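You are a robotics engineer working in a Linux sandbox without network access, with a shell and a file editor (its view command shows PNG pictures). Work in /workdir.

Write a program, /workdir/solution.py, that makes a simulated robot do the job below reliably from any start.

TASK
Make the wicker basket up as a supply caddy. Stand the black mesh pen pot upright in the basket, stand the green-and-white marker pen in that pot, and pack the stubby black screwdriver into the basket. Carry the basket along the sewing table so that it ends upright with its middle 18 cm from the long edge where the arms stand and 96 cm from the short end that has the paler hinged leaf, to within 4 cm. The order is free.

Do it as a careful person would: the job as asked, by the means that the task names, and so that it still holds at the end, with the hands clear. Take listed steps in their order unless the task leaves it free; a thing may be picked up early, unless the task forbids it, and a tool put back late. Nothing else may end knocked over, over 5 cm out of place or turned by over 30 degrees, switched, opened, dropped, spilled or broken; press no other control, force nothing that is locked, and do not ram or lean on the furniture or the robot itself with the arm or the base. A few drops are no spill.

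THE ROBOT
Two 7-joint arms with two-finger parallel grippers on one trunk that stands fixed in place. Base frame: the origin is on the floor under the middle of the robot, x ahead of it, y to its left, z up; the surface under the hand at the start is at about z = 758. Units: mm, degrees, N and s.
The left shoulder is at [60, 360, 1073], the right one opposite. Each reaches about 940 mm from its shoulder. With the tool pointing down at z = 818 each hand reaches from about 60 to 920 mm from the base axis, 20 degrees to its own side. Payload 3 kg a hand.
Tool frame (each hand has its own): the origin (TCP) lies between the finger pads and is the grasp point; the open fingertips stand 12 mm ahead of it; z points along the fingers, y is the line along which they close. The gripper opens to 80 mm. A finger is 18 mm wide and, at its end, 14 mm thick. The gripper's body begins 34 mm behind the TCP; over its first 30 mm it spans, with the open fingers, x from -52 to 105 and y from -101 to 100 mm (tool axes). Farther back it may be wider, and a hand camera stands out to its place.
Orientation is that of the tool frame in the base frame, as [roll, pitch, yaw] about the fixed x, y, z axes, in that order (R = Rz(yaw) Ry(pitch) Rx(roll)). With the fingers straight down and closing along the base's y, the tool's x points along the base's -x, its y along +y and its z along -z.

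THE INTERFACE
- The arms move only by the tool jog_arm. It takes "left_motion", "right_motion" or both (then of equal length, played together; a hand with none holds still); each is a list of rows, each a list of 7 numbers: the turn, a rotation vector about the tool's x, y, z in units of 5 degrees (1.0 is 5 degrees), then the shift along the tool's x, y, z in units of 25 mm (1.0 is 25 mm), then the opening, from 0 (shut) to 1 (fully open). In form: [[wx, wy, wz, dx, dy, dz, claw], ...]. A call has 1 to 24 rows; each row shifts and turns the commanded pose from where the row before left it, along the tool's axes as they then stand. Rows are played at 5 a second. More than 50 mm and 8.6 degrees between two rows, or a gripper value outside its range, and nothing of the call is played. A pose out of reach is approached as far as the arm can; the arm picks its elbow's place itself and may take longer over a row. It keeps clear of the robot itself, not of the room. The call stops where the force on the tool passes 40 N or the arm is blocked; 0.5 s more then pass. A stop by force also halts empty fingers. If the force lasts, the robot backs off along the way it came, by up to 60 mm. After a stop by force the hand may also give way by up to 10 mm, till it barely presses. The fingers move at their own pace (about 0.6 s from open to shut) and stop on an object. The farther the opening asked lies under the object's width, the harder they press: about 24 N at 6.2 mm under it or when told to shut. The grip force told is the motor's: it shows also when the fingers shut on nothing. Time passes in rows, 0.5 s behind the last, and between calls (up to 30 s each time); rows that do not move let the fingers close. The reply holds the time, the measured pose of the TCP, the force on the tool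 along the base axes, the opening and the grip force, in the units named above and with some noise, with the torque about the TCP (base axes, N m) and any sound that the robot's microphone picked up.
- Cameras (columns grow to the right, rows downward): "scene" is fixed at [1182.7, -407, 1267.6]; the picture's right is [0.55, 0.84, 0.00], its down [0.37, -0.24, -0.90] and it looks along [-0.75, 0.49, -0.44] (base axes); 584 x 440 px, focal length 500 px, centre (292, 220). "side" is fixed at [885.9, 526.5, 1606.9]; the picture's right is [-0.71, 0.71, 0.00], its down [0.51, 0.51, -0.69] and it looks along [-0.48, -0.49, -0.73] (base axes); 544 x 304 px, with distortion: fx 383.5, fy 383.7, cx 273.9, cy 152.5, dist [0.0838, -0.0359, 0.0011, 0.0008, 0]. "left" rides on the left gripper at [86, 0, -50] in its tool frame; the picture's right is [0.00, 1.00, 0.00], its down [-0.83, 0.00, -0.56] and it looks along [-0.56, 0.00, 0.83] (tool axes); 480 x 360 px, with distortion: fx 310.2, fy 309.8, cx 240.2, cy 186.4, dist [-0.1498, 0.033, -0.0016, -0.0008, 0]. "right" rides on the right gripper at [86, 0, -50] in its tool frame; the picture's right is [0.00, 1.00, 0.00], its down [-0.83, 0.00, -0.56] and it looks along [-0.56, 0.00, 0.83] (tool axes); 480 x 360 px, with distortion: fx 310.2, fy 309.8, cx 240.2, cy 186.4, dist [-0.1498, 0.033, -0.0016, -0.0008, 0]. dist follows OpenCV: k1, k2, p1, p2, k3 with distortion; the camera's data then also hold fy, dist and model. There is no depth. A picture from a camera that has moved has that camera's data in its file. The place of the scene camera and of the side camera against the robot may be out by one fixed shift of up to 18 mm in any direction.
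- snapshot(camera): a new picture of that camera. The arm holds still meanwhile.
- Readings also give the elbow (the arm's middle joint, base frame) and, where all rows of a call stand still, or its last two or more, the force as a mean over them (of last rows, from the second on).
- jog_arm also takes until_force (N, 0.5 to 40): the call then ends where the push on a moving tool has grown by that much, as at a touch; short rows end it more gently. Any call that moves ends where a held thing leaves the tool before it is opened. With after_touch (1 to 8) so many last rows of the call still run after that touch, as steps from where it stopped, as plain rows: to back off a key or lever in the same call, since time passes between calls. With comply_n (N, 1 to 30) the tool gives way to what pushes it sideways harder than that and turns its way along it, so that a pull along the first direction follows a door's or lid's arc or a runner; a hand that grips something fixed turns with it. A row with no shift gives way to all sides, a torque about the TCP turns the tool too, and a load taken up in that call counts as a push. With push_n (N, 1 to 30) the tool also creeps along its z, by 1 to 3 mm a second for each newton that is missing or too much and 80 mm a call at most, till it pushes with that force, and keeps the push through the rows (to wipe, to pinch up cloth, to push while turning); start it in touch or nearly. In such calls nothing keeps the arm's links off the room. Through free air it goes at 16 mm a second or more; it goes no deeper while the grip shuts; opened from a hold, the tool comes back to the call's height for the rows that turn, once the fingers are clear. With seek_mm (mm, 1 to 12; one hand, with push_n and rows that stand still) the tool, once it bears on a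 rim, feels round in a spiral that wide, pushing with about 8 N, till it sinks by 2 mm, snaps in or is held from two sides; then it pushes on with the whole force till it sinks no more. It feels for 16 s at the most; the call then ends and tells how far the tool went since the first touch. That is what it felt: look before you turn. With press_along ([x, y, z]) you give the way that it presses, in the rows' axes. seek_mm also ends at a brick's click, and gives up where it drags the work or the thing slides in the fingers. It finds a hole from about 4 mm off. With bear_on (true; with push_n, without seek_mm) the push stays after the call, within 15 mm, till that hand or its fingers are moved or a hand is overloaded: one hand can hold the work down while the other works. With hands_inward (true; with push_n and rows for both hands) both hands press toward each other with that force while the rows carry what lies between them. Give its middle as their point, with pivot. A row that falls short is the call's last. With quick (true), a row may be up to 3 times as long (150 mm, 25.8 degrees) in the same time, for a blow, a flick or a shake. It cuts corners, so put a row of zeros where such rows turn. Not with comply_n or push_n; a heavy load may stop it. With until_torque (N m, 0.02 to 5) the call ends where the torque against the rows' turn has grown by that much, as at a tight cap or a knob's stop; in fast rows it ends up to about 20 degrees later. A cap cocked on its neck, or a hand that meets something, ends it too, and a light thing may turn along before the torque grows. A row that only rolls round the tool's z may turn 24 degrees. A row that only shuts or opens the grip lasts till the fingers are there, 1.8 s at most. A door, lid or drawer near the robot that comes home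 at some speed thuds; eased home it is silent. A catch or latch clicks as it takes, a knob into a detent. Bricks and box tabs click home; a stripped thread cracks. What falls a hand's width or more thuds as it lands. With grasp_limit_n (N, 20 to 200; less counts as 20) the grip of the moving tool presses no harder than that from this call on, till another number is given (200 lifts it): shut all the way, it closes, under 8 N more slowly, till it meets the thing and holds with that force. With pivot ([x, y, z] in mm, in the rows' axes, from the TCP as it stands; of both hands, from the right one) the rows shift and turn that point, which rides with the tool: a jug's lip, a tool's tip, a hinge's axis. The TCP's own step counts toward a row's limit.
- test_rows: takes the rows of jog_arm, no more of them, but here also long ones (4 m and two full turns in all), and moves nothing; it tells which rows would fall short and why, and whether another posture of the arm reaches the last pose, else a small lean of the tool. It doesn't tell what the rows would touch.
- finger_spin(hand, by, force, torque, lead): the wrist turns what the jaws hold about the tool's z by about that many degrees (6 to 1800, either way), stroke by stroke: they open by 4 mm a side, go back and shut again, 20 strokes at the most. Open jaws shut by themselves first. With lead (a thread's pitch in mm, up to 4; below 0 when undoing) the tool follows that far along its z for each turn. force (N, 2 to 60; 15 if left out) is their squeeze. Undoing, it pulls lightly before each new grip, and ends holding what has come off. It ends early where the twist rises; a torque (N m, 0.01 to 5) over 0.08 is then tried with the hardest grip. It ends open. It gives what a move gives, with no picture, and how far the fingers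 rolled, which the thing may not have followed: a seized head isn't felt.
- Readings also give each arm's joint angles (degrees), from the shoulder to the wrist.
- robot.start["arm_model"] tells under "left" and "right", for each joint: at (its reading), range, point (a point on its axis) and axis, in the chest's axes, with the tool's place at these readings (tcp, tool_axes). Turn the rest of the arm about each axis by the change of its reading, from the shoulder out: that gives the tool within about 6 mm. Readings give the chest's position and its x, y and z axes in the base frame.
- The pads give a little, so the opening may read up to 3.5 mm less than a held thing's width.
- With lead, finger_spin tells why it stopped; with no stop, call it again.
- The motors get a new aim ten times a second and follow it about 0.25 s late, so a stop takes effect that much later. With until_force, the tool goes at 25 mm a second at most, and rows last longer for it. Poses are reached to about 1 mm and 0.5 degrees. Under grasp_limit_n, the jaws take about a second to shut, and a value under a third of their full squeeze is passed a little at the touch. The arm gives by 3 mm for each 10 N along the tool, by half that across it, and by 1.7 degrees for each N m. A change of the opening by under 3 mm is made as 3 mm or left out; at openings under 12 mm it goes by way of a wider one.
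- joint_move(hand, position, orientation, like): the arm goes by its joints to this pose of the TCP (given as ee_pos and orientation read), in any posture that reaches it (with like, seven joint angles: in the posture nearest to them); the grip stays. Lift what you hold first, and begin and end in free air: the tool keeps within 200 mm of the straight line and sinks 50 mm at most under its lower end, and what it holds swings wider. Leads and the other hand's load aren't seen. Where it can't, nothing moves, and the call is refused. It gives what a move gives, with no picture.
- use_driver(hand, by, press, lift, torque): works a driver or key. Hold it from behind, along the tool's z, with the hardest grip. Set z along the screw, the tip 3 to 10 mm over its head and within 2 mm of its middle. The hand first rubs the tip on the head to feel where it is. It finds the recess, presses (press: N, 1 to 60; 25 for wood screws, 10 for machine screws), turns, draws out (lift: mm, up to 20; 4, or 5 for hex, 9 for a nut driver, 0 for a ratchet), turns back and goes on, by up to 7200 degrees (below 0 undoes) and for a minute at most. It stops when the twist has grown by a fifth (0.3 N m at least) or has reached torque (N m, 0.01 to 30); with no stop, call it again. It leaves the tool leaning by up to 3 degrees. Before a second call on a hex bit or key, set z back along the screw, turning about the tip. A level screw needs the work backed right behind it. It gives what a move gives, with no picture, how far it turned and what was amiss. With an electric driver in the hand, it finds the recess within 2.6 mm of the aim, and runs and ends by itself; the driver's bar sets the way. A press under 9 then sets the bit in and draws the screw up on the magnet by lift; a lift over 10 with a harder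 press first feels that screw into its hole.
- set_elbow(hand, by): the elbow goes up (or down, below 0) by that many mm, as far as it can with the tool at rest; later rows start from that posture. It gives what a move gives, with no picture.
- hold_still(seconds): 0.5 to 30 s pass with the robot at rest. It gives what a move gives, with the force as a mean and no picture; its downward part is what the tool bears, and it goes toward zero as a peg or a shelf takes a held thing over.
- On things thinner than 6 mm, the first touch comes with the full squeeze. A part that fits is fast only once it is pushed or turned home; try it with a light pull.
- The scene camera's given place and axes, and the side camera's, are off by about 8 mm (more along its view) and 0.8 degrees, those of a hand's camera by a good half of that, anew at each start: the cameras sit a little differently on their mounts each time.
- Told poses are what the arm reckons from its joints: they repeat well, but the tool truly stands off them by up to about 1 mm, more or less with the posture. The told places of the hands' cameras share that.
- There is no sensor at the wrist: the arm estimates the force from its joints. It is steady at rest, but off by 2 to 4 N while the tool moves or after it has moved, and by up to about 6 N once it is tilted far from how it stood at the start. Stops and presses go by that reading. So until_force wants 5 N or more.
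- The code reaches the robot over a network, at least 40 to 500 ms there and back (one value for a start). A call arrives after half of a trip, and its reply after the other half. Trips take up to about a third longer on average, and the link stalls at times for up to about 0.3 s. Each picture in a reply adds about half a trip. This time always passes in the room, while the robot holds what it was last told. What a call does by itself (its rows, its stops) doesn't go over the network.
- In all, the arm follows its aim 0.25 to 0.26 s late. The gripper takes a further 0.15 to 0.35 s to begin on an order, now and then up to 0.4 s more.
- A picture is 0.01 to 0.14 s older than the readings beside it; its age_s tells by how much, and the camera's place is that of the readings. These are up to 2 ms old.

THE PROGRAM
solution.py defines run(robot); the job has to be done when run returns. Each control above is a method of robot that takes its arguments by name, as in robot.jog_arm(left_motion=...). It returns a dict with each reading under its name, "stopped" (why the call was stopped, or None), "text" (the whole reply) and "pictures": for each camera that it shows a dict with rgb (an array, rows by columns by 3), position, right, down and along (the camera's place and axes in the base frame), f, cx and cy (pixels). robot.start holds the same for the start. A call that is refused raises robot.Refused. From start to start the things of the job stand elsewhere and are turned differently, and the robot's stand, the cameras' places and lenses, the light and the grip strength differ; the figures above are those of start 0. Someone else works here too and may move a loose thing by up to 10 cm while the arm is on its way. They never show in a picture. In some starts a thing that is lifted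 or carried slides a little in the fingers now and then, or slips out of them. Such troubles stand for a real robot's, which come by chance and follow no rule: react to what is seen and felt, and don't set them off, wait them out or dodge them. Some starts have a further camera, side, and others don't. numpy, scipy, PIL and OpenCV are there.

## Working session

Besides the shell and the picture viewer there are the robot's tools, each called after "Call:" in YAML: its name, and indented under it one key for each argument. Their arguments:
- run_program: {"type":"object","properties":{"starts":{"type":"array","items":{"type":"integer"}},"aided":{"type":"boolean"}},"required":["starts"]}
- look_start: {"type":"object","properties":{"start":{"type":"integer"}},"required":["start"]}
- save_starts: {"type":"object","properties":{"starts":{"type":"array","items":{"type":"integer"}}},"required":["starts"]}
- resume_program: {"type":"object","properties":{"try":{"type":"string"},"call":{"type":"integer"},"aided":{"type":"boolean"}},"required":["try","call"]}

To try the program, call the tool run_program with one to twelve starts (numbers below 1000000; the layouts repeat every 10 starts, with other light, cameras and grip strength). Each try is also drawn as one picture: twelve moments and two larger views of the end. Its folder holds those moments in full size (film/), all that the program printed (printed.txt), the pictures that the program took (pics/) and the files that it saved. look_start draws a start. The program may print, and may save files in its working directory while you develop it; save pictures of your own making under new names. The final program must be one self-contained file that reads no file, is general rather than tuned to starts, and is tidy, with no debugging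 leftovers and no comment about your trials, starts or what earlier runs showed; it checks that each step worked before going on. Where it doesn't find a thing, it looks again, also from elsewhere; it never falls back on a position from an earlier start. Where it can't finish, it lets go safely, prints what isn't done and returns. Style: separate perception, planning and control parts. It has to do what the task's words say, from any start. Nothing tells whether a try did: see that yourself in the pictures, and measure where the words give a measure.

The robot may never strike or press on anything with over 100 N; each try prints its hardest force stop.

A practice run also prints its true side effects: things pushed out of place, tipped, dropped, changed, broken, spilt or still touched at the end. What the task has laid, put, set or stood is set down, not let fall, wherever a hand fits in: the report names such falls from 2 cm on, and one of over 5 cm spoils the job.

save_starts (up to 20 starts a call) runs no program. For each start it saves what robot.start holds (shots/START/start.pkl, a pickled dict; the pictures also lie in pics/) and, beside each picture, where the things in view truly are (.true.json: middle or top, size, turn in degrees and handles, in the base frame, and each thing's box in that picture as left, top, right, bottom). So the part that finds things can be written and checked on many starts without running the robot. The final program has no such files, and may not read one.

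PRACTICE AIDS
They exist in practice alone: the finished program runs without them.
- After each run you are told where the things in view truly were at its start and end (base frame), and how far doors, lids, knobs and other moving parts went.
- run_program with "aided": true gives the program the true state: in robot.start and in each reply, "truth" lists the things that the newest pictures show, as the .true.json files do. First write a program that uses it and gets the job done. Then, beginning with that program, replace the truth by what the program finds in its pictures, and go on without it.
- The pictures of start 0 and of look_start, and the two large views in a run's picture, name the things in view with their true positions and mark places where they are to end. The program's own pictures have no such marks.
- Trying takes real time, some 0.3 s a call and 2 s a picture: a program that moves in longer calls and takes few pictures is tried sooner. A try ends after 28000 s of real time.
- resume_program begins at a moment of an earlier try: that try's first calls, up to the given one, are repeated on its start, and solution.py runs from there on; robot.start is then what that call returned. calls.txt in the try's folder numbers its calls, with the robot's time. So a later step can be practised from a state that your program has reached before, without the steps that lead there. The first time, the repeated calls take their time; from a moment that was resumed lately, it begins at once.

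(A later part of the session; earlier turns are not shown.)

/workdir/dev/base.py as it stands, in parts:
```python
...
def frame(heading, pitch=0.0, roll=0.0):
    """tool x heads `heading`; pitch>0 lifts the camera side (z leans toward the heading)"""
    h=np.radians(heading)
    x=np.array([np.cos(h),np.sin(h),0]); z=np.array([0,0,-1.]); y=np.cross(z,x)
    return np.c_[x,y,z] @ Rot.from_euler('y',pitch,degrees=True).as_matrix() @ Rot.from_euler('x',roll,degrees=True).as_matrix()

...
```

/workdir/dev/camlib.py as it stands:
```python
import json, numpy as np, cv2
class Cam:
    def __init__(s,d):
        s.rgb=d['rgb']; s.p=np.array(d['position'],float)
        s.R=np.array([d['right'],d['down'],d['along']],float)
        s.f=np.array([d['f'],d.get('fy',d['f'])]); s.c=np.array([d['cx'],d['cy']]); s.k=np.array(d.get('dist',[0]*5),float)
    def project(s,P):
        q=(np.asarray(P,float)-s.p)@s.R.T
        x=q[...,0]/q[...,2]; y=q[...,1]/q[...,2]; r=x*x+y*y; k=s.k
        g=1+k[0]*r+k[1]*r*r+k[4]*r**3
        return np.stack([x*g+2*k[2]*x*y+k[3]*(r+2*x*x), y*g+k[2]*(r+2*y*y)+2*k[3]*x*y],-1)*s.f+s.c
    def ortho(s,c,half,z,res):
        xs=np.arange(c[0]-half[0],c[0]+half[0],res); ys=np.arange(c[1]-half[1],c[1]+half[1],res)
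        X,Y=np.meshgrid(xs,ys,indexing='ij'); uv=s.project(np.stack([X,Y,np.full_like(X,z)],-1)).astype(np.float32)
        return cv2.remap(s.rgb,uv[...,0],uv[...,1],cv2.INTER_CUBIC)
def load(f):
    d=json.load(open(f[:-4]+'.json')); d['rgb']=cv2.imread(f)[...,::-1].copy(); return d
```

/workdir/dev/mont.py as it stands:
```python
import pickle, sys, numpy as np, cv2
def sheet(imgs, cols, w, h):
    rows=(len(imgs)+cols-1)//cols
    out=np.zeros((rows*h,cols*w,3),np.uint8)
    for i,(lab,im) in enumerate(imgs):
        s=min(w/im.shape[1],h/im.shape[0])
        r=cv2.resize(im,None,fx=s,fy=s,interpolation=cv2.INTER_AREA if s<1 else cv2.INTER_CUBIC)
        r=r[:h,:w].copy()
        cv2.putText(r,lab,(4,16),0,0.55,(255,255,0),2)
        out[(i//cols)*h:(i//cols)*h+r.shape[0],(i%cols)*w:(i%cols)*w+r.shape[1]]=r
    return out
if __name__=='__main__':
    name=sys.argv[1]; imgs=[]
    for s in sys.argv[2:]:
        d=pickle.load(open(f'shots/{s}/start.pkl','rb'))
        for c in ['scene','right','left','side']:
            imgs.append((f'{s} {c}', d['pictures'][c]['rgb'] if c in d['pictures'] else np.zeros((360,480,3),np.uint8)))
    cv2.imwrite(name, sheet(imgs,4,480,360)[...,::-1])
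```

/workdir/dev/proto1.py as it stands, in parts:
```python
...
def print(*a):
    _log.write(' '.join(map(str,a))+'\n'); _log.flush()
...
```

```bash
cd /workdir; for s in 18 1; do echo == $s; tail -19 runs/005_start$s/log.txt | grep -v "^##" | sed 's/ q \[.*//' | cut -c1-170| tail -13; done; echo; head -9 runs/005_start9/log.txt | sed 's/ q \[.*//' | cut -c1-220; python3 - <<'E'
import sys,glob,cv2,os
sys.path.insert(0,'dev')
from mont import sheet
fs=sorted(glob.glob('runs/005_start18/pics/*.png'))
sel=[f for f in fs if int(os.path.basename(f)[:3])>=38]
sel=[sel[i] for i in (0,1,2,3,4,6,7,10,12,13)]+sorted(glob.glob('runs/005_start9/pics/*.png'))[4:6]
cv2.imwrite('dev/m.png', sheet([(f[9:-4].replace('/pics/',' '),cv2.imread(f)) for f in sel],4,440,330))
E
```

```text
== 18
  t=81.0 left [664.6, 153.7, 853.9] [-171.7, 1.2, -179.9] F [0.8, 1.7, 23.8] M [-1.36, -0.06, -0.06] o 7.8 21.8
  t=81.0 right [659.4, -155.0, 840.7] [174.5, -0.2, 180.0] F [-2.9, -4.1, 2.5] M [0.13, -0.07, 0.05] o 8.5 22.0
  t=82.6 left [659.3, 155.0, 865.2] [-174.0, -0.3, -179.1] F [3.5, 3.8, 4.8] M [-2.13, -0.07, 0.16] o 8.5 21.9
  t=82.6 right [659.1, -155.0, 868.8] [175.8, -0.5, -179.8] F [-2.0, -4.8, -13.1] M [-0.24, 0.01, 0.17] o 7.9 21.7
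  t=88.5 left [658.9, -105.7, 862.6] [-174.7, -0.1, -179.7] F [2.9, 11.5, 15.2] M [-2.36, 0.05, 0.49] o 8.8 22.1
  t=88.5 right [658.7, -415.3, 874.1] [175.7, 0.6, -180.0] F [-0.1, -6.9, -12.3] M [-0.7, -0.07, 0.27] o 8.2 22.2
STOP stopped in row 2 (left hand): the force on the tool changed by as much as was asked; the commanded pose now lies on the row's line, as far along as the tool got
  t=89.7 left [658.2, -106.6, 861.5] [-174.9, -0.1, -179.7] F [0.6, -1.6, -0.2] M [-0.09, 0.09, 0.11] o 8.7 22.1
  t=89.7 right [657.7, -416.2, 870.8] [176.1, 0.8, -179.7] F [-1.4, -0.5, -4.8] M [-0.61, -0.31, 0.12] o 7.9 22.1
  t=91.0 left [658.1, -106.2, 862.5] [-174.9, -0.1, -179.7] F [0.6, -0.9, -0.1] M [0.04, 0.14, 0.01] o 43.6 0.1
  t=91.0 right [658.2, -416.0, 872.9] [175.7, 0.5, -179.8] F [-0.6, -0.6, -1.7] M [-0.1, -0.22, -0.05] o 43.9 0.0
  t=92.4 left [660.3, -106.1, 959.7] [-174.9, 0.0, 179.9] F [2.2, -0.3, -1.1] M [0.09, 0.22, -0.17] o 43.6 0.0
  t=92.4 right [659.5, -414.1, 959.9] [175.0, 0.3, 179.7] F [-0.6, -0.8, -1.5] M [-0.07, -0.08, -0.03] o 43.9 0.1
== 1
  t=65.8 right [641.0, 54.0, 884.3] [-179.9, 47.7, -80.7] F [-4.2, 3.2, 1.8] M [-0.26, -0.36, -0.13] o 15.8 41.1
  t=67.1 right [641.0, 53.9, 884.2] [179.7, 48.2, -80.9] F [-4.3, 2.4, 1.6] M [-0.19, -0.35, -0.18] o 39.6 0.0
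  t=68.9 right [643.7, 32.1, 964.0] [-179.9, 47.8, -80.8] F [-2.8, 2.7, 0.6] M [-0.19, -0.08, -0.18] o 39.6 0.1
  t=71.8 right [578.4, -249.8, 1049.9] [-179.8, 0.0, -90.3] F [-1.4, 1.4, 1.5] M [-0.04, -0.09, -0.17] o 39.6 0.0
  t=74.9 right [580.4, -249.8, 1050.7] [-180.0, -0.1, 179.9] F [-2.3, 0.5, 1.6] M [0.04, -0.22, -0.04] o 39.6 0.1
  t=79.0 left [614.6, 160.5, 940.1] [-175.1, 0.2, -171.1] F [-0.6, 2.3, 0.8] M [-0.21, 0.0, 0.11] o 47.5 0.1
  t=79.0 right [662.4, -143.9, 939.2] [175.1, 0.1, -170.9] F [-1.2, 1.4, 1.4] M [-0.05, -0.15, -0.07] o 47.5 0.0
  t=81.2 left [619.9, 159.5, 854.0] [-171.7, 0.9, -171.0] F [-0.9, 3.0, 23.4] M [-1.92, -0.5, 0.21] o 47.5 0.1
  t=81.2 right [662.9, -143.9, 840.4] [175.1, 0.1, -170.9] F [-2.3, 1.5, 3.4] M [-0.11, -0.14, -0.11] o 47.5 0.1
  t=83.0 left [618.9, 160.1, 853.8] [-171.9, 0.9, -171.0] F [-3.4, 3.7, 25.2] M [-1.51, -0.58, -0.11] o 7.6 41.0
  t=83.0 right [662.8, -144.2, 841.2] [173.8, 0.0, -171.1] F [-4.5, -1.5, 4.6] M [0.49, -0.17, -0.18] o 8.3 40.7
  t=84.6 left [615.2, 160.6, 869.5] [-171.1, 0.5, -170.3] F [0.2, 1.5, 8.9] M [-4.15, -1.08, 0.17] o 8.3 41.0
  t=84.6 right [663.2, -143.7, 872.2] [175.2, -0.9, -170.6] F [-3.0, -0.5, -16.6] M [0.43, 0.1, 0.09] o 7.9 41.2

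## start [('pen po', [542.0, 422.0, 807.0], 113.0, 0), ('marker', [572.0, -299.0, 767.0], -108.0, 0), ('stubby', [663.0, -576.0, 774.0], -152.0, 0), ('finish', [623.0, 16.0, 808.0], 101.0, 0)]
  t=2.7 left [450.3, 449.9, 1099.7] [-179.9, 0.0, 179.9] F [-0.6, -0.3, -1.4] M [-0.04, 0.04, -0.1] o 80.0 0.1
  t=5.4 right [686.0, -564.3, 925.0] [-179.9, -0.1, -152.1] F [0.3, 1.0, 2.5] M [-0.15, 0.14, 0.08] o 64.0 0.2
## hover [('pen po', [542.0, 422.0, 807.0], 113.0, 0), ('marker', [572.0, -299.0, 767.0], -108.0, 0), ('stubby', [663.0, -576.0, 774.0], -152.0, 0), ('finish', [623.0, 16.0, 808.0], 101.0, 0)]
STOP stopped in row 8 (right hand): the force on the tool passed its limit at 40 N (the readings are from after the stop); the commanded pose is now the measured one
  t=8.3 right [689.8, -564.8, 787.7] [179.8, 0.2, -152.3] F [1.0, 0.7, 0.9] M [-0.04, 0.26, 0.02] o 64.0 0.1
  t=10.2 right [689.8, -564.8, 788.2] [179.9, 0.2, -152.3] F [0.9, 0.8, 1.2] M [-0.06, 0.25, 0.02] o 0.0 31.3
  t=11.9 right [686.3, -563.7, 903.9] [179.9, 0.2, -152.3] F [0.9, 0.5, -0.2] M [-0.14, 0.02, -0.07] o 0.0 30.9
## sd lifted [('pen po', [542.0, 422.0, 807.0], 113.0, 0), ('marker', [572.0, -299.0, 767.0], -108.0, 0), ('stubby', [620.0, -534.0, 774.0], -96.0, 22), ('finish', [623.0, 16.0, 808.0], 101.0, 0)]
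```

View /workdir/dev/m.png

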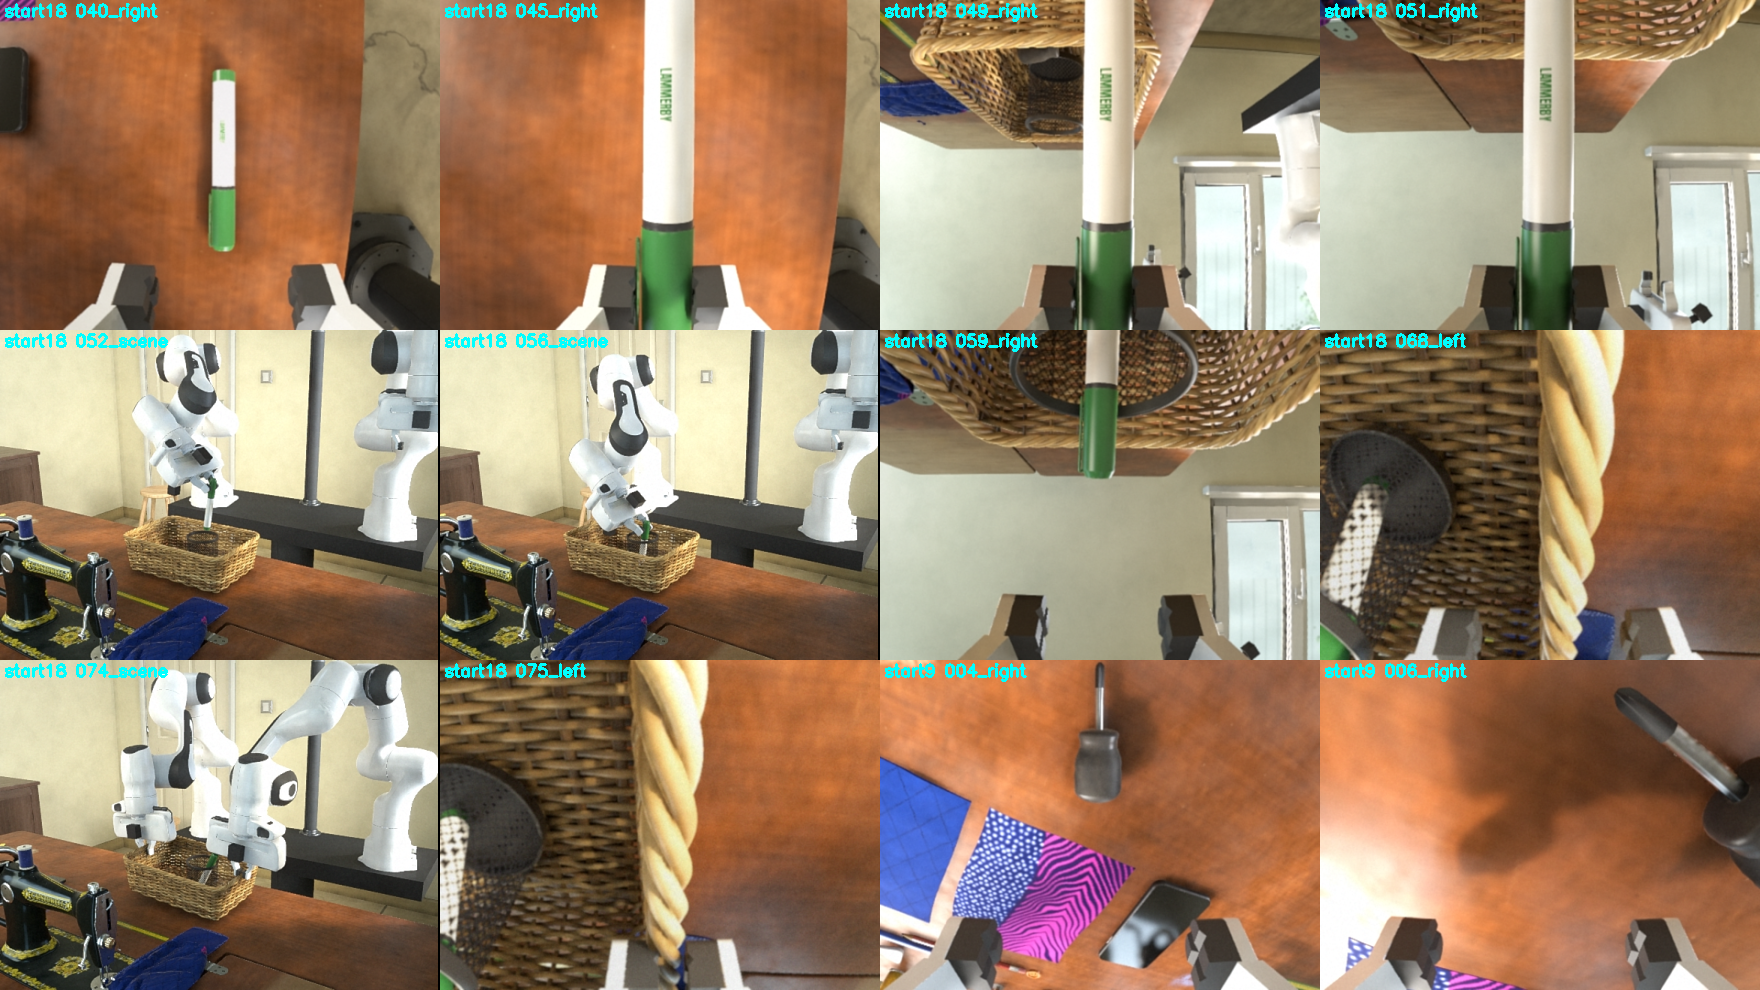

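Call:
save_starts:
  starts: [20,21,22,23,24,25,26,27,28,29,30,31,32,33,34,35,36,37,38,39]

```text
shots/20: start.pkl, pics/000_scene.true.json, pics/000_right.true.json, pics/000_left.true.json, pics/000_side.true.json
shots/21: start.pkl, pics/000_scene.true.json, pics/000_right.true.json, pics/000_left.true.json, pics/000_side.true.json
shots/22: start.pkl, pics/000_scene.true.json, pics/000_right.true.json, pics/000_left.true.json, pics/000_side.true.json
shots/23: start.pkl, pics/000_scene.true.json, pics/000_right.true.json, pics/000_left.true.json, pics/000_side.true.json
shots/24: start.pkl, pics/000_scene.true.json, pics/000_right.true.json, pics/000_left.true.json, pics/000_side.true.json
shots/25: start.pkl, pics/000_scene.true.json, pics/000_right.true.json, pics/000_left.true.json, pics/000_side.true.json
shots/26: start.pkl, pics/000_scene.true.json, pics/000_right.true.json, pics/000_left.true.json, pics/000_side.true.json
shots/27: start.pkl, pics/000_scene.true.json, pics/000_right.true.json, pics/000_left.true.json, pics/000_side.true.json
shots/28: start.pkl, pics/000_scene.true.json, pics/000_right.true.json, pics/000_left.true.json, pics/000_side.true.json
shots/29: start.pkl, pics/000_scene.true.json, pics/000_right.true.json, pics/000_left.true.json, pics/000_side.true.json
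shots/30: start.pkl, pics/000_scene.true.json, pics/000_right.true.json, pics/000_left.true.json, pics/000_side.true.json
shots/31: start.pkl, pics/000_scene.true.json, pics/000_right.true.json, pics/000_left.true.json, pics/000_side.true.json
shots/32: start.pkl, pics/000_scene.true.json, pics/000_right.true.json, pics/000_left.true.json, pics/000_side.true.json
shots/33: start.pkl, pics/000_scene.true.json, pics/000_right.true.json, pics/000_left.true.json, pics/000_side.true.json
shots/34: start.pkl, pics/000_scene.true.json, pics/000_right.true.json, pics/000_left.true.json, pics/000_side.true.json
shots/35: start.pkl, pics/000_scene.true.json, pics/000_right.true.json, pics/000_left.true.json, pics/000_side.true.json
shots/36: start.pkl, pics/000_scene.true.json, pics/000_right.true.json, pics/000_left.true.json, pics/000_side.true.json
shots/37: start.pkl, pics/000_scene.true.json, pics/000_right.true.json, pics/000_left.true.json, pics/000_side.true.json
shots/38: start.pkl, pics/000_scene.true.json, pics/000_right.true.json, pics/000_left.true.json, pics/000_side.true.json
shots/39: start.pkl, pics/000_scene.true.json, pics/000_right.true.json, pics/000_left.true.json, pics/000_side.true.json
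```

```bash
cd /workdir; cat > dev/colours.py <<'E'
import sys,pickle,json,glob; sys.path.insert(0,'dev')
from camlib import *
np.set_printoptions(precision=2,suppress=True,linewidth=200)
def U(a): return np.array([np.cos(np.radians(a)),np.sin(np.radians(a)),0])
rows={}
for s in range(40):
    d=pickle.load(open(f'shots/{s}/start.pkl','rb')); T={}
    for f in glob.glob(f'shots/{s}/pics/*.true.json'):
        for t in json.load(open(f))['things']: T[t['name']]=t
    assert T['table front']['top'][2]==758
    for c in ('left','right'):
        C=Cam(d['pictures'][c]); im=cv2.GaussianBlur(C.rgb,(0,0),1).astype(float)
        def samp(P):
            uv=C.project(np.array(P,float).reshape(-1,3)); ok=(uv[:,0]>3)&(uv[:,0]<476)&(uv[:,1]>3)&(uv[:,1]<270)
            if ok.mean()<0.4: return None
            return np.median(im[uv[ok,1].astype(int),uv[ok,0].astype(int)],0)
        tf=T['table front']['top']; g=np.mgrid[-150:120:10,-600:-150:10].reshape(2,-1).T if c=='right' else np.mgrid[-150:120:10,350:600:10].reshape(2,-1).T
        tab=samp(np.c_[g[:,0]+tf[0],g[:,1],np.full(len(g),758)])
        if tab is None: continue
        B=T['finished-work basket']; a=U(B['yaw']); b=U(B['yaw']+90); bc=np.array(B['centre']); side=1 if (a[1]>0)==(c=='left') else -1
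        o={'table':tab,'rim':samp([bc+a*153*side+b*t+[0,0,46] for t in range(-70,71,5)]),'floor':samp([bc+a*u*side+b*t-[0,0,42] for t in range(-50,51,10) for u in range(0,80,10)])}
        if c=='left': o['pot']=samp(np.array(T['pen pot']['centre'])+[[x,y,-44] for x in(-15,0,15) for y in (-15,0,15)])
        else:
            m=T['marker pen']; o['cap']=samp([np.array(m['centre'])+U(m['yaw'])*t for t in range(28,58,4)]); o['barrel']=samp([np.array(m['centre'])+U(m['yaw'])*t for t in range(-45,5,4)])
            o['sd']=samp(np.array(T['stubby screwdriver']['handles'][0])+[[x,y,0] for x in(-6,0,6) for y in (-6,0,6)])
        for k,v in o.items():
            if v is not None:
                l=np.log(v+6); t=np.log(tab+6)
                rows.setdefault(k,[]).append([*v,l[0]-l[1],l[2]-l[1],l[0]-l[1]-t[0]+t[1],l[2]-l[1]-t[2]+t[1],l[1]-t[1],l[0]-t[0]])
print('R G B  u v  du dv dG dR')
for k,v in rows.items():
    v=np.array(v); print(k,len(v))
    for q in (0,10,50,90,100): print('   ',q,np.percentile(v,q,axis=0))
E
python3 dev/colours.py
```

```text
R G B  u v  du dv dG dR
table 80
    0 [79.5  49.   30.    0.35 -0.6   0.    0.    0.    0.  ]
    10 [93.7  57.8  35.9   0.42 -0.48  0.    0.    0.    0.  ]
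    50 [124.5   74.5   46.     0.46  -0.43   0.     0.     0.     0.  ]
    90 [166.1   97.3   61.     0.51  -0.38   0.     0.     0.     0.  ]
    100 [188.   114.    72.     0.56  -0.32   0.     0.     0.     0.  ]
rim 77
    0 [82.   64.5  39.5   0.12 -0.5  -0.36 -0.08 -0.12 -0.32]
    10 [129.   102.    70.8    0.14  -0.44  -0.31   0.     0.33   0.04]
    50 [172.   140.    93.     0.19  -0.39  -0.27   0.05   0.6    0.31]
    90 [216.2  178.4  120.8    0.23  -0.32  -0.24   0.1    0.83   0.56]
    100 [243.   215.   146.     0.36  -0.28  -0.19   0.17   1.27   0.96]
floor 79
    0 [67.   52.   30.5   0.14 -0.61 -0.31 -0.12 -0.54 -0.73]
    10 [81.9  63.   40.    0.21 -0.48 -0.25 -0.05 -0.12 -0.37]
    50 [104.    80.    50.     0.25  -0.43  -0.22   0.     0.06  -0.16]
    90 [136.2  104.3   66.3    0.28  -0.37  -0.19   0.05   0.28   0.07]
    100 [171.5  133.5   84.5    0.32  -0.27  -0.15   0.16   0.5    0.35]
pot 38
    0 [30.   28.   24.   -0.07 -0.13 -0.47  0.32 -0.75 -1.15]
    10 [39.   37.7  33.   -0.02 -0.11 -0.45  0.33 -0.48 -0.9 ]
    50 [45.5  44.   41.25  0.03 -0.04 -0.42  0.37 -0.35 -0.77]
    90 [59.3  56.   55.    0.09  0.   -0.38  0.43 -0.14 -0.55]
    100 [74.5  68.5  62.5   0.11  0.09 -0.37  0.49  0.03 -0.37]
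cap 36
    0 [55.5  52.5  27.   -0.62 -0.59 -1.04 -0.15 -0.3  -0.73]
    10 [ 66.   111.    62.25  -0.56  -0.57  -1.01  -0.12   0.26  -0.71]
    50 [ 78.   130.    78.    -0.48  -0.49  -0.96  -0.05   0.42  -0.52]
    90 [101.5  165.75 103.75  -0.27  -0.37  -0.78   0.06   0.56  -0.34]
    100 [111.5  185.   118.5    0.05  -0.28  -0.43   0.15   0.66  -0.26]
barrel 37
    0 [73.   53.   42.   -0.03 -0.21 -0.51  0.21 -0.29 -0.48]
    10 [206.6  195.4  186.8   -0.01  -0.07  -0.48   0.37   0.77   0.31]
    50 [234.   232.   223.     0.    -0.03  -0.47   0.39   0.97   0.51]
    90 [253.4  254.   254.     0.06   0.    -0.44   0.44   1.04   0.6 ]
    100 [254.   254.   254.     0.29   0.03  -0.19   0.49   1.07   0.63]
sd 40
    0 [37.   32.   27.   -0.02 -0.18 -0.46  0.28 -0.74 -1.13]
    10 [49.3  42.6  37.7   0.01 -0.14 -0.44  0.31 -0.62 -0.98]
    50 [66.   64.   61.    0.05 -0.07 -0.42  0.36 -0.26 -0.68]
    90 [94.   89.1  79.4   0.1  -0.01 -0.39  0.41 -0.12 -0.54]
    100 [107.    95.    89.     0.23   0.01  -0.25   0.43  -0.03  -0.44]
```

```bash
mkdir -p /workdir/dev/src; cd /workdir/dev/src; cat > 00_models.py <<'E'
"""Make up the wicker basket as a supply caddy and carry it to its place on the sewing table.

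The screwdriver is laid in the basket, the pen pot is stood beside it, the marker is stood in
the pot, and both hands carry the basket. Everything is found with the hand cameras, and each
step is chosen from a fresh look at the work, so a step that failed is simply done again.

Lengths are in mm and angles in degrees, in the base frame. A tool pose is the array
[x, y, z, heading, pitch, roll]: with the fingers down, the camera side of the hand faces
`heading`; a positive pitch lifts that side.
"""
import itertools
from dataclasses import dataclass, replace

import cv2
import numpy as np
from scipy.ndimage import map_coordinates
from scipy.spatial.transform import Rotation

# ======================================================================================
# Models: the job, the things and the robot
# ======================================================================================

TABLE_Z = 758.0
GOAL = (180.0, 960.0)          # the basket's middle, from the long edge and from the leaf's end
GOAL_SLACK = 28.0              # of the 40 mm allowed; the rest covers the error of measuring
TABLE_LENGTH = 1720.0
MACHINE_FROM, MACHINE_HEIGHT = 490.0, 260.0    # the sewing machine, behind the long edge

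BASKET, POT, MARKER, DRIVER = "basket", "pen pot", "marker", "screwdriver"
BASKET_RIM = np.array([159.0, 109.0])          # outer half sizes
BASKET_FOOT = np.array([146.0, 96.0])
BASKET_HEIGHT, BASKET_FLOOR, BASKET_WALL, BASKET_CORNER = 100.0, 8.0, 13.0, 28.0
POT_RADIUS, POT_HEIGHT, POT_FLOOR, POT_WALL = 40.0, 98.0, 7.0, 3.5
MARKER_HALF, MARKER_CAP_FROM, MARKER_TAIL_TO = 67.5, 18.5, -59.5
CAP_RADIUS, BARREL_RADIUS, HANDLE_RADIUS = 9.5, 8.5, 17.0
RODS = {MARKER: [(-58.0, 58.0, CAP_RADIUS)],   # capsules along the axis: from, to, radius
        DRIVER: [(-5.0, 20.0, HANDLE_RADIUS), (20.0, 70.0, 3.5)]}
LYING_HEIGHT = {MARKER: 9.0, DRIVER: 16.0, POT: POT_RADIUS}

HANDS = ("left", "right")
SIDE = {"left": 1.0, "right": -1.0}
OTHER = {"left": "right", "right": "left"}
SHOULDER = {hand: np.array([60.0, 360.0 * SIDE[hand], 1073.0]) for hand in HANDS}
CAMERA_AT = np.array([86.0, 0.0, -50.0])       # in the tool frame
CAMERA_TILT = 34.0                             # the pitch at which a hand camera looks straight down
WRIST_BEHIND = 207.0
FULL_OPENING = 80.0
UP = np.array([0.0, 0.0, 1.0])


class Setback(Exception):
    """A step did not go as planned; the work has to be looked at anew."""


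def unit(degrees):
    """Level unit vectors for the given headings."""
    angle = np.radians(degrees)
    return np.stack([np.cos(angle), np.sin(angle), np.zeros_like(angle)], axis=-1)


def heading_of(vector):
    return np.degrees(np.arctan2(vector[..., 1], vector[..., 0]))


def wrapped(degrees, period=360.0):
    return (degrees + period / 2) % period - period / 2


def length(vectors):
    return np.linalg.norm(vectors, axis=-1)


def normalised(vectors):
    return vectors / np.maximum(length(vectors), 1e-9)[..., None]


def grid(*ranges):
    """All combinations of the given values, one per row."""
    return np.stack(np.meshgrid(*ranges, indexing="ij"), axis=-1).reshape(-1, len(ranges)).astype(float)


def at_height(points, z):
    points = np.asarray(points, float)
    return np.concatenate([points[..., :2], np.broadcast_to(z, points.shape[:-1])[..., None]], axis=-1)


def tool_axes(poses):
    """Rotation matrices of tool poses; their columns are the tool's x, y and z."""
    poses = np.asarray(poses, float)
    angles = np.stack([180.0 + poses[..., 5], -poses[..., 4], poses[..., 3]], axis=-1)
    matrices = Rotation.from_euler("xyz", angles.reshape(-1, 3), degrees=True).as_matrix()
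    return matrices.reshape(poses.shape[:-1] + (3, 3))


def shifted(poses, offset):
    poses = np.array(poses, float)
    poses[..., :3] += offset
    return poses


def box_distance(points, half):
    """Signed distance of level points from a rectangle with the basket's round corners."""
    excess = np.abs(points) - (half - BASKET_CORNER)
    return length(np.maximum(excess, 0)) + np.minimum(excess.max(axis=-1), 0) - BASKET_CORNER


@dataclass(frozen=True, eq=False)
class Thing:
    """A thing's pose. Basket: middle of its foot, long side. Pot: middle of its base, toward the
    mouth. Marker: middle, toward the cap. Screwdriver: middle of the grip, toward the tip."""
    kind: str
    origin: np.ndarray
    axis: np.ndarray
    score: float = 1.0

    @property
    def upright(self):
        return abs(self.axis[2]) > 0.7

    def level_coordinates(self, points):
        """The points along and across the thing's level axis."""
        return (points - self.origin) @ np.stack([self.axis, np.cross(UP, self.axis)], axis=1)

    def covers(self, points, margin=0.0):
        """Whether the points lie over the basket's foot."""
        return box_distance(self.level_coordinates(points), BASKET_FOOT) < margin

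    def distance(self, points):
        """Distance of the points from the thing; the basket's floor counts as part of the table."""
        offset = points - self.origin
        if self.kind == BASKET:
            rise = np.clip(offset[..., 2:] / (BASKET_HEIGHT - 15), 0, 1)
            middle = BASKET_FOOT + (BASKET_RIM - BASKET_FOOT) * rise - BASKET_WALL / 2
            beside = np.abs(box_distance(self.level_coordinates(points), middle))
            above = np.maximum(offset[..., 2] - BASKET_HEIGHT + BASKET_WALL / 2, 0)
            return np.hypot(beside, above) - BASKET_WALL / 2
        along = offset @ self.axis
        radial = length(offset - along[..., None] * self.axis)
        if self.kind == POT:
            beyond = along - np.clip(along, 0, POT_HEIGHT)
            return np.hypot(radial - POT_RADIUS + POT_WALL / 2, beyond) - POT_WALL / 2
        return np.min([np.hypot(radial, along - np.clip(along, start, end)) - radius
                       for start, end, radius in RODS[self.kind]], axis=0)

    def spheres(self):
        """Rows of centre and radius that stand for a small thing in checks for room."""
        if self.kind == POT:
            first = normalised(np.cross(self.axis, [0.3, 1.0, 0.1]))
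            ring = unit(np.arange(0, 360, 20.0))[:, :2] @ np.stack([first, np.cross(self.axis, first)])
            centres = np.concatenate([self.origin + ring * (POT_RADIUS - 6) + self.axis * along
                                      for along in np.linspace(6, POT_HEIGHT - 6, 5)])
            return np.c_[centres, np.full(len(centres), 6.0)]
        return np.array([[*(self.origin + self.axis * along), radius]
                         for start, end, radius in RODS[self.kind] for along in np.linspace(start, end, 9)])

    def seen_from(self, pose):
        """The thing in the frame of a tool at this pose."""
        axes = tool_axes(pose)
        return replace(self, origin=(self.origin - pose[:3]) @ axes, axis=self.axis @ axes)

    def carried_to(self, pose):
        """A thing given in the tool frame, in the base frame."""
        axes = tool_axes(pose)
        return replace(self, origin=pose[:3] + axes @ self.origin, axis=axes @ self.axis)


@dataclass(frozen=True, eq=False)
class Table:
    """The corner where the long edge by the arms meets the leaf's end, and the way inward."""
    corner: np.ndarray
    inward: np.ndarray

    def place(self, from_edge, from_end):
        return (self.corner + np.multiply.outer(from_edge, self.inward)
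                + np.multiply.outer(from_end, np.cross(self.inward, UP)))

    def coordinates(self, points):
        offset = points - self.corner
        return offset @ self.inward, offset @ np.cross(self.inward, UP)

    def machine_distance(self, points):
        return np.maximum(MACHINE_FROM - self.coordinates(points)[0], points[..., 2] - TABLE_Z - MACHINE_HEIGHT)


def hand_spheres(opening):
    """Rows of centre and radius, in the tool frame, that stand for a hand and its wrist."""
    gap = opening / 2
    finger = np.vstack([grid([-4, 4], [gap + 5, gap + 9], [7, -2], [5]),
                        grid([-4, 4], [gap + 7, gap + 19], [-13, -25], [6])])
    return np.vstack([finger, finger * [1, -1, 1, 1],
                      grid([-18, 0, 18], np.linspace(-93, 93, 13), [-42, -66, -92], [8]),
                      grid([-44], [-12, 12], [-42, -60, -78], [8]),
                      [[92, 0, -60, 23], [72, 0, -78, 10], [55, 0, -92, 10],
                       [0, 0, -130, 48], [0, 0, -170, 50], [0, 0, -WRIST_BEHIND, 62]]])


def placed_spheres(spheres, poses):
    """Centres in the base frame of spheres that ride with the tool, for each pose."""
    poses = np.asarray(poses, float)
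    return poses[..., None, :3] + spheres[:, :3] @ np.swapaxes(tool_axes(poses), -1, -2)


E
cat > 10_perception.py <<'E'
# ======================================================================================
# Perception: a thing's outline is laid over colour maps of the pictures and moved till it fits
# ======================================================================================

SURE = {"table": 0.45, BASKET: 0.4, POT: 0.3, MARKER: 0.45, DRIVER: 0.45, "marker in pot": 0.3, "held marker": 0.5}


def ramp(values, zero, one):
    return np.clip((values - zero) / (one - zero), 0, 1)


def log_colours(rgb):
    """Logarithms of the colour channels, and of red and blue against green."""
    logs = np.log(cv2.GaussianBlur(rgb.astype(np.float32), (0, 0), 0.8) + 6)
    return logs, logs[..., 0] - logs[..., 1], logs[..., 2] - logs[..., 1]


def wood_tint(rgb):
    """Red and blue against green of the table's wood: the reddest large area of a picture."""
    _, red, blue = log_colours(rgb)
    warm = (blue < -0.15) & (red > 0.1)
    wood = warm & (np.abs(red - np.percentile(red[warm], 75)) < 0.08)
    return float(np.median(red[wood])), float(np.median(blue[wood]))


class View:
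    """One picture with its camera, as maps of how much each pixel looks like each material."""

    def __init__(self, picture, tint, robot_spheres):
        self.position = np.asarray(picture["position"], float)
        self.axes = np.array([picture["right"], picture["down"], picture["along"]], float)
        self.focal = picture["f"], picture.get("fy", picture["f"])
        self.centre = picture["cx"], picture["cy"]
        self.dist = picture.get("dist", np.zeros(5))

        logs, red, blue = log_colours(picture["rgb"])
        red, blue = red - tint[0], blue - tint[1]
        yellow = -(red + 1.16 * blue)
        grey = np.minimum(ramp(blue, 0.05, 0.3), ramp(blue, 0.85, 0.6)) * ramp(red, -0.8, -0.65)
        warm = (blue < 0.15) & (red > -0.35)
        light = logs[..., 1] - np.median(logs[..., 1][warm] if warm.mean() > 0.02 else logs[..., 1])
        self.maps = {
            "wood": ramp(red, -0.27, -0.12) * ramp(blue, 0.35, 0.2) * ramp(red, 0.35, 0.2),
            "wicker": np.minimum(ramp(yellow, 0.06, 0.18), ramp(yellow, 0.55, 0.4)) * ramp(blue, 0.3, 0.18),
            "black": grey * ramp(light, 0.55, 0.15),
            "white": grey * ramp(light, 0.0, 0.5),
            "green": ramp(red, -0.52, -0.75) * ramp(blue, 0.4, 0.22) * ramp(blue, -0.45, -0.3),
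            "r": logs[..., 0].copy(), "g": logs[..., 1].copy(), "b": logs[..., 2].copy()}
        hidden = self._hidden_by(robot_spheres, red.shape)
        for values in self.maps.values():
            values[hidden] = np.nan

    def _hidden_by(self, spheres, shape):
        mask = np.zeros(shape, np.uint8)
        columns, rows = self.project(spheres[:, :3])
        radii = self.focal[0] * spheres[:, 3] / np.maximum((spheres[:, :3] - self.position) @ self.axes[2], 1)
        for column, row, radius in zip(columns, rows, radii):
            if abs(column) + abs(row) < 2000:
                cv2.circle(mask, (int(column), int(row)), int(radius), 1, -1)
        return mask > 0

    def project(self, points):
        """Columns and rows of the points; those behind the camera land far outside."""
        local = (points - self.position) @ self.axes.T
        depth = np.maximum(local[..., 2], 1e-3)
        x, y = np.clip(local[..., 0] / depth, -9, 9), np.clip(local[..., 1] / depth, -9, 9)
        k1, k2, p1, p2, k3 = self.dist
        r2 = x * x + y * y
        gain = 1 + r2 * (k1 + r2 * (k2 + r2 * k3))
        column = self.centre[0] + self.focal[0] * (x * gain + 2 * p1 * x * y + p2 * (r2 + 2 * x * x))
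        row = self.centre[1] + self.focal[1] * (y * gain + p1 * (r2 + 2 * y * y) + 2 * p2 * x * y)
        return np.where((r2 < 2.5) & (local[..., 2] > 20), column, -1e4), row

    def sample(self, material, points):
        """The map's values at the points; NaN where they are not in sight."""
        columns, rows = self.project(points)
        return map_coordinates(self.maps[material], [rows, columns], order=1, cval=np.nan)

    def contrast(self, material, inner, outer, needed=0.7):
        """How much more of the material the inner probes meet than their outer partners."""
        return mean_in_sight(self.sample(material, inner) - self.sample(material, outer), needed)


def mean_in_sight(values, needed):
    """Mean over the last axis, marked down where less than the needed share is in sight."""
    return np.nansum(values, axis=-1) / np.maximum(np.isfinite(values).sum(axis=-1), needed * values.shape[-1])


def best_fit(score, seeds, steps, keep=5):
    """The parameters with the highest score, and that score, climbing from the best seeds."""
    if not len(seeds):
        return np.zeros(len(steps)), 0.0
    values = np.concatenate([score(seeds[i:i + 2000]) for i in range(0, len(seeds), 2000)])
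    moves = grid(*[[0, -1, 1]] * len(steps)) * steps
    fits = []
    for parameters in seeds[np.argsort(-values)[:keep]]:
        for scale in (1.0, 0.5, 0.25, 0.125):
            for _ in range(8):
                trials = parameters + moves * scale
                values = score(trials)
                parameters = trials[values.argmax()]
                if values.argmax() == 0:
                    break
        fits.append((parameters, float(values.max())))
    return max(fits, key=lambda fit: fit[1])


def find_table(view):
    """The table's corner at the end that has the pale leaf, or None."""
    edge = [((depth, along), (-depth, along)) for along in np.arange(40, 600, 25) for depth in (3, 12)]
    end = [((across, depth), (across, -depth)) for across in np.arange(40, 290, 15) for depth in (3, 12)]

    def probes(corners, offsets):
        inward = unit(corners[:, 2])[:, None]
        offsets = np.asarray(offsets, float)
        return (at_height(corners, TABLE_Z)[:, None] + offsets[:, :1] * inward
                + offsets[:, 1:] * np.cross(inward, UP))

    def score(corners):
        return sum(view.contrast("wood", *(probes(corners, side) for side in zip(*pairs)), needed=0.5)
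                   for pairs in (edge, end)) / 2

    seeds = grid(np.arange(300, 650, 14), np.arange(450, 1100, 14), np.arange(-15, 16, 3))
    corner, quality = best_fit(score, seeds, [8, 8, 1.5])
    leaf = view.sample("wicker", probes(corner[None], grid(np.arange(350, 450, 15), np.arange(50, 230, 15))))
    if quality < SURE["table"] or mean_in_sight(leaf, 0.1)[0] < 0.15:
        return None
    return Table(at_height(corner, TABLE_Z), unit(corner[2]))


def basket_fit(view, poses, widths):
    """How well wicker fills the outline that a basket at each (x, y, heading) would have."""
    outward = unit(np.r_[np.repeat([0, 180], 9), np.repeat([90, 270], 13), 45, 135, 225, 315].astype(float))[:, :2]
    spread = np.r_[np.tile(np.linspace(-1, 1, 9), 2), np.tile(np.linspace(-1, 1, 13), 2), np.zeros(4)]
    sign = np.where(np.abs(outward) > 0.1, np.sign(outward), spread[:, None])
    frames = np.stack([unit(poses[:, 2]), unit(poses[:, 2] + 90)], axis=1)
    rim_z = TABLE_Z + BASKET_HEIGHT - BASKET_WALL / 2
    rim, foot = (at_height(poses, z)[:, None] + (sign * (half - BASKET_CORNER) + outward * BASKET_CORNER) @ frames
                 for half, z in ((BASKET_RIM, rim_z), (BASKET_FOOT, TABLE_Z + 5)))
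    normals = outward @ frames
    foot = view.position + (foot - view.position) * (view.position[2] - rim_z) / (view.position[2] - TABLE_Z - 5)
    outline = rim + normals * np.maximum(((foot - rim) * normals).sum(axis=-1, keepdims=True), 0)
    inner, outer = (np.concatenate([outline + normals * side * width for width in widths], axis=1) for side in (-1, 1))
    return view.contrast("wicker", inner, outer, needed=0.5)


def find_basket(views, spots, headings):
    """The basket that fits best, with its middle near one of the spots."""
    def score(widths):
        return lambda poses: np.mean([basket_fit(view, poses, widths) for view in views], axis=0)

    seeds = np.c_[np.repeat(spots[:, :2], len(headings), axis=0), np.tile(headings, len(spots))]
    rough, _ = best_fit(score((10, 24)), seeds, [10, 10, 4], keep=3)
    pose, quality = best_fit(score((2.5, 5, 9)), rough[None], [4, 4, 1.5])
    return Thing(BASKET, at_height(pose, TABLE_Z), unit(pose[2]), quality)


def rod_probes(view, origins, axes, stations):
    """Points at (along, across) on rods, across being the way their outline is seen from the view."""
    stations = np.asarray(stations, float)
    across = normalised(np.cross(axes, origins - view.position))
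    return origins[:, None] + stations[:, :1] * axes[:, None] + stations[:, 1:] * across[:, None]


def rod_contrast(view, origins, axes, material, pairs, needed=0.7):
    inner, outer = (rod_probes(view, origins, axes, side) for side in zip(*pairs))
    return view.contrast(material, inner, outer, needed)


def flanks(alongs, inner, outer):
    return [((along, side * inner), (along, side * outer)) for along in alongs for side in (-1, 1)]


def marker_fit(view, origins, axes):
    """How well a green cap and a white barrel lie where each of these markers has them."""
    cap = flanks(np.arange(24, 64, 6), 5.5, 13.5) + [((63, 0), (73, 0)), ((23, 0), (13, 0))] * 2
    barrel = flanks(np.arange(-54, 13, 8), 5, 12.5) + [((-55, 0), (-64, 0)), ((12, 0), (23, 0))] * 2
    parts = [rod_contrast(view, origins, axes, "green", cap, 0.5), rod_contrast(view, origins, axes, "white", barrel, 0.5)]
    return (np.min(parts, axis=0) + np.mean(parts, axis=0)) / 2


def driver_fit(view, origins, axes):
    """How well a black grip with a thin shaft lies where each of these screwdrivers has them."""
    grip = (flanks([-12, -4, 4, 12], 13.5, 22) + flanks([-8, 8], 5, 30) + flanks([22, 31], 9.5, 19)
            + [((-17, across), (-28, across)) for across in (-7, 0, 7)] + [((32, across), (43, 1.5 * across)) for across in (-7, 7)])
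    shaft = flanks(np.arange(44, 72, 4), 0.5, 8)
    return (0.75 * rod_contrast(view, origins, axes, "black", grip)
            + 0.25 * sum(rod_contrast(view, origins, axes, material, shaft, 0.4) for material in ("black", "white")).clip(max=1))


def pot_fit(view, origins, axes):
    """How well a solid base and a thin rim lie where each of these pots has them."""
    first = normalised(np.cross(axes, [0.013, 0.007, 1.0]))
    circle = unit(np.arange(0, 360, 12.0))
    radial = circle[:, :1] * first[:, None] + circle[:, 1:2] * np.cross(axes, first)[:, None]
    tangent = np.cross(axes[:, None], radial)

    def ring(along, radius):
        points = (origins + axes * along)[:, None] + radial * radius
        across = normalised(np.cross(tangent, points - view.position))
        return points, across * np.sign((across * radial).sum(axis=-1, keepdims=True))

    rim, across = ring(POT_HEIGHT - 2, POT_RADIUS - 1.5)
    ridge = sum(view.contrast("black", rim, rim + across * side, 0.5) for side in (-6, 6)) / 2
    base, across = ring(POT_FLOOR, POT_RADIUS)
    disc = sum(view.contrast("black", base - across * inner, base + across * outer, 0.5)
               for inner, outer in ((3, 5), (6, 10))) / 2
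    return (np.minimum(ridge, disc) + ridge + disc) / 3


def support_height(points, basket):
    """Height of what lies under the points: the basket's floor or the table."""
    return TABLE_Z + BASKET_FLOOR * basket.covers(at_height(points, TABLE_Z))


def find_resting(view, kind, spots, basket):
    """The marker, screwdriver or pot that fits best, resting near one of the spots."""
    fit, material, anchor = {MARKER: (marker_fit, "green", 43.0), DRIVER: (driver_fit, "black", 0.0),
                             POT: (pot_fit, "black", 0.0)}[kind]

    def lying(poses):
        axes = unit(poses[:, 2])
        return at_height(poses, support_height(poses, basket) + LYING_HEIGHT[kind]) - anchor * axes, axes

    def standing(poses):
        return at_height(poses, support_height(poses, basket)), np.tile(UP, (len(poses), 1))

    def search(posture, height, headings, steps):
        likely = spots[view.sample(material, at_height(spots, support_height(spots, basket) + height)) > 0.4]
        seeds = np.c_[np.repeat(likely[:, :2], len(headings), axis=0), np.tile(headings, len(likely))]
        pose, quality = best_fit(lambda poses: fit(view, *posture(poses)), seeds, steps)
        origins, axes = posture(pose[None])
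        return Thing(kind, origins[0], axes[0], quality)

    if kind == POT:
        pot = search(standing, POT_FLOOR, [0.0], [4, 4, 0])
        if pot.score > SURE[POT]:
            return pot
    return search(lying, LYING_HEIGHT[kind], np.arange(0, 360, 10.0), [4, 4, 5])


def find_marker_in_pot(views, pots):
    """The marker that fits best among those standing in the pot; each view has its own fix of the pot."""
    depth = POT_HEIGHT - POT_FLOOR
    play = POT_RADIUS - POT_WALL - BARREL_RADIUS + 2

    def posture(rests, pot, cap_up):
        foot = pot.origin + at_height(rests[:, :2], POT_FLOOR + 2)
        rising = normalised(at_height(rests[:, 2:] - rests[:, :2], depth))
        return foot + rising * MARKER_HALF, rising * cap_up

    def score(rests, cap_up):
        fits = [marker_fit(view, *posture(rests, pot, cap_up)) for view, pot in zip(views, pots)]
        inside = np.maximum(length(rests[:, :2]), length(rests[:, 2:])) <= play
        return (np.min(fits, axis=0) + np.mean(fits, axis=0)) / 2 * inside

    seeds = grid(*[np.arange(-28, 29, 7)] * 4)
    seeds = seeds[np.maximum(length(seeds[:, :2]), length(seeds[:, 2:])) <= play]
    fits = {cap_up: best_fit(lambda rests: score(rests, cap_up), seeds, [4] * 4) for cap_up in (-1, 1)}
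    cap_up = max(fits, key=lambda way: fits[way][1])
    origins, axes = posture(fits[cap_up][0][None], pots[0], cap_up)
    return Thing(MARKER, origins[0], axes[0], fits[cap_up][1])


def find_held_marker(view, pose, expected):
    """The marker in the fingers, in the tool frame. Its width in the picture gives its distance."""
    axes = tool_axes(pose)
    way = np.sign(expected.origin @ expected.axis)       # +1: the cap points away from the fingers
    stations = np.r_[np.arange(-56, 14, 4.0), np.arange(22, 66, 4.0)]
    radii = np.where(stations > MARKER_CAP_FROM, CAP_RADIUS, BARREL_RADIUS)
    edges = [np.vstack([np.c_[stations, side * (radii + gap)] for side in (-1, 1)]) for gap in (-0.9, 0.9)]
    joint = [((MARKER_CAP_FROM + gap, across), (MARKER_CAP_FROM - gap, across)) for gap in (1, 3, 7) for across in (-4, 0, 4)]

    def posture(holds):
        """Rows of slope, reach of the middle, offset in the fingers' plane, offset and skew across it."""
        slope = np.radians(holds[:, 0])
        outward = normalised(np.c_[np.cos(slope), np.radians(holds[:, 4]), np.sin(slope)])
        beside = np.c_[-np.sin(slope), np.zeros(len(holds)), np.cos(slope)]
        return outward * holds[:, 1:2] + beside * holds[:, 2:3] + holds[:, 3:4] * [0, 1, 0], outward * way

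    def in_base(holds):
        origins, directions = posture(holds)
        return pose[:3] + origins @ axes.T, directions @ axes.T

    def score(holds):
        origins, directions = in_base(holds)
        inner, outer = (rod_probes(view, origins, directions, side) for side in edges)
        step = sum(np.abs(view.sample(colour, inner) - view.sample(colour, outer)) for colour in "rgb")
        outline = mean_in_sight(np.tanh(step / 0.8), 0.4)
        body = rod_probes(view, origins, directions, np.c_[stations, np.zeros(len(stations))])
        green = view.sample("green", body)
        colours = mean_in_sight(np.where(stations > MARKER_CAP_FROM, green, 1 - green), 0.4)
        return (2 * outline + colours + rod_contrast(view, origins, directions, "green", joint)) / 4

    seeds = grid(np.arange(-8, 125, 6), np.arange(30, 67, 6), [-6, 0, 6, 12], np.arange(-7, 7.1, 1), [0])
    hold, quality = best_fit(score, seeds, [3, 2, 2, 0.6, 0.8], keep=6)
    origins, directions = posture(hold[None] * [1, 1, 1, 0, 0])
    return Thing(MARKER, origins[0], directions[0], quality)


def clutter_at(views, points):
    """From 0 to 1, how surely something other than bare wood covers the table at the points."""
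    wood = np.array([view.sample("wood", at_height(points, TABLE_Z)) for view in views])
    return 1 - np.where(np.isfinite(wood).any(axis=0), np.nan_to_num(wood).max(axis=0), 0.8)


E
```

```text
(no output)
```

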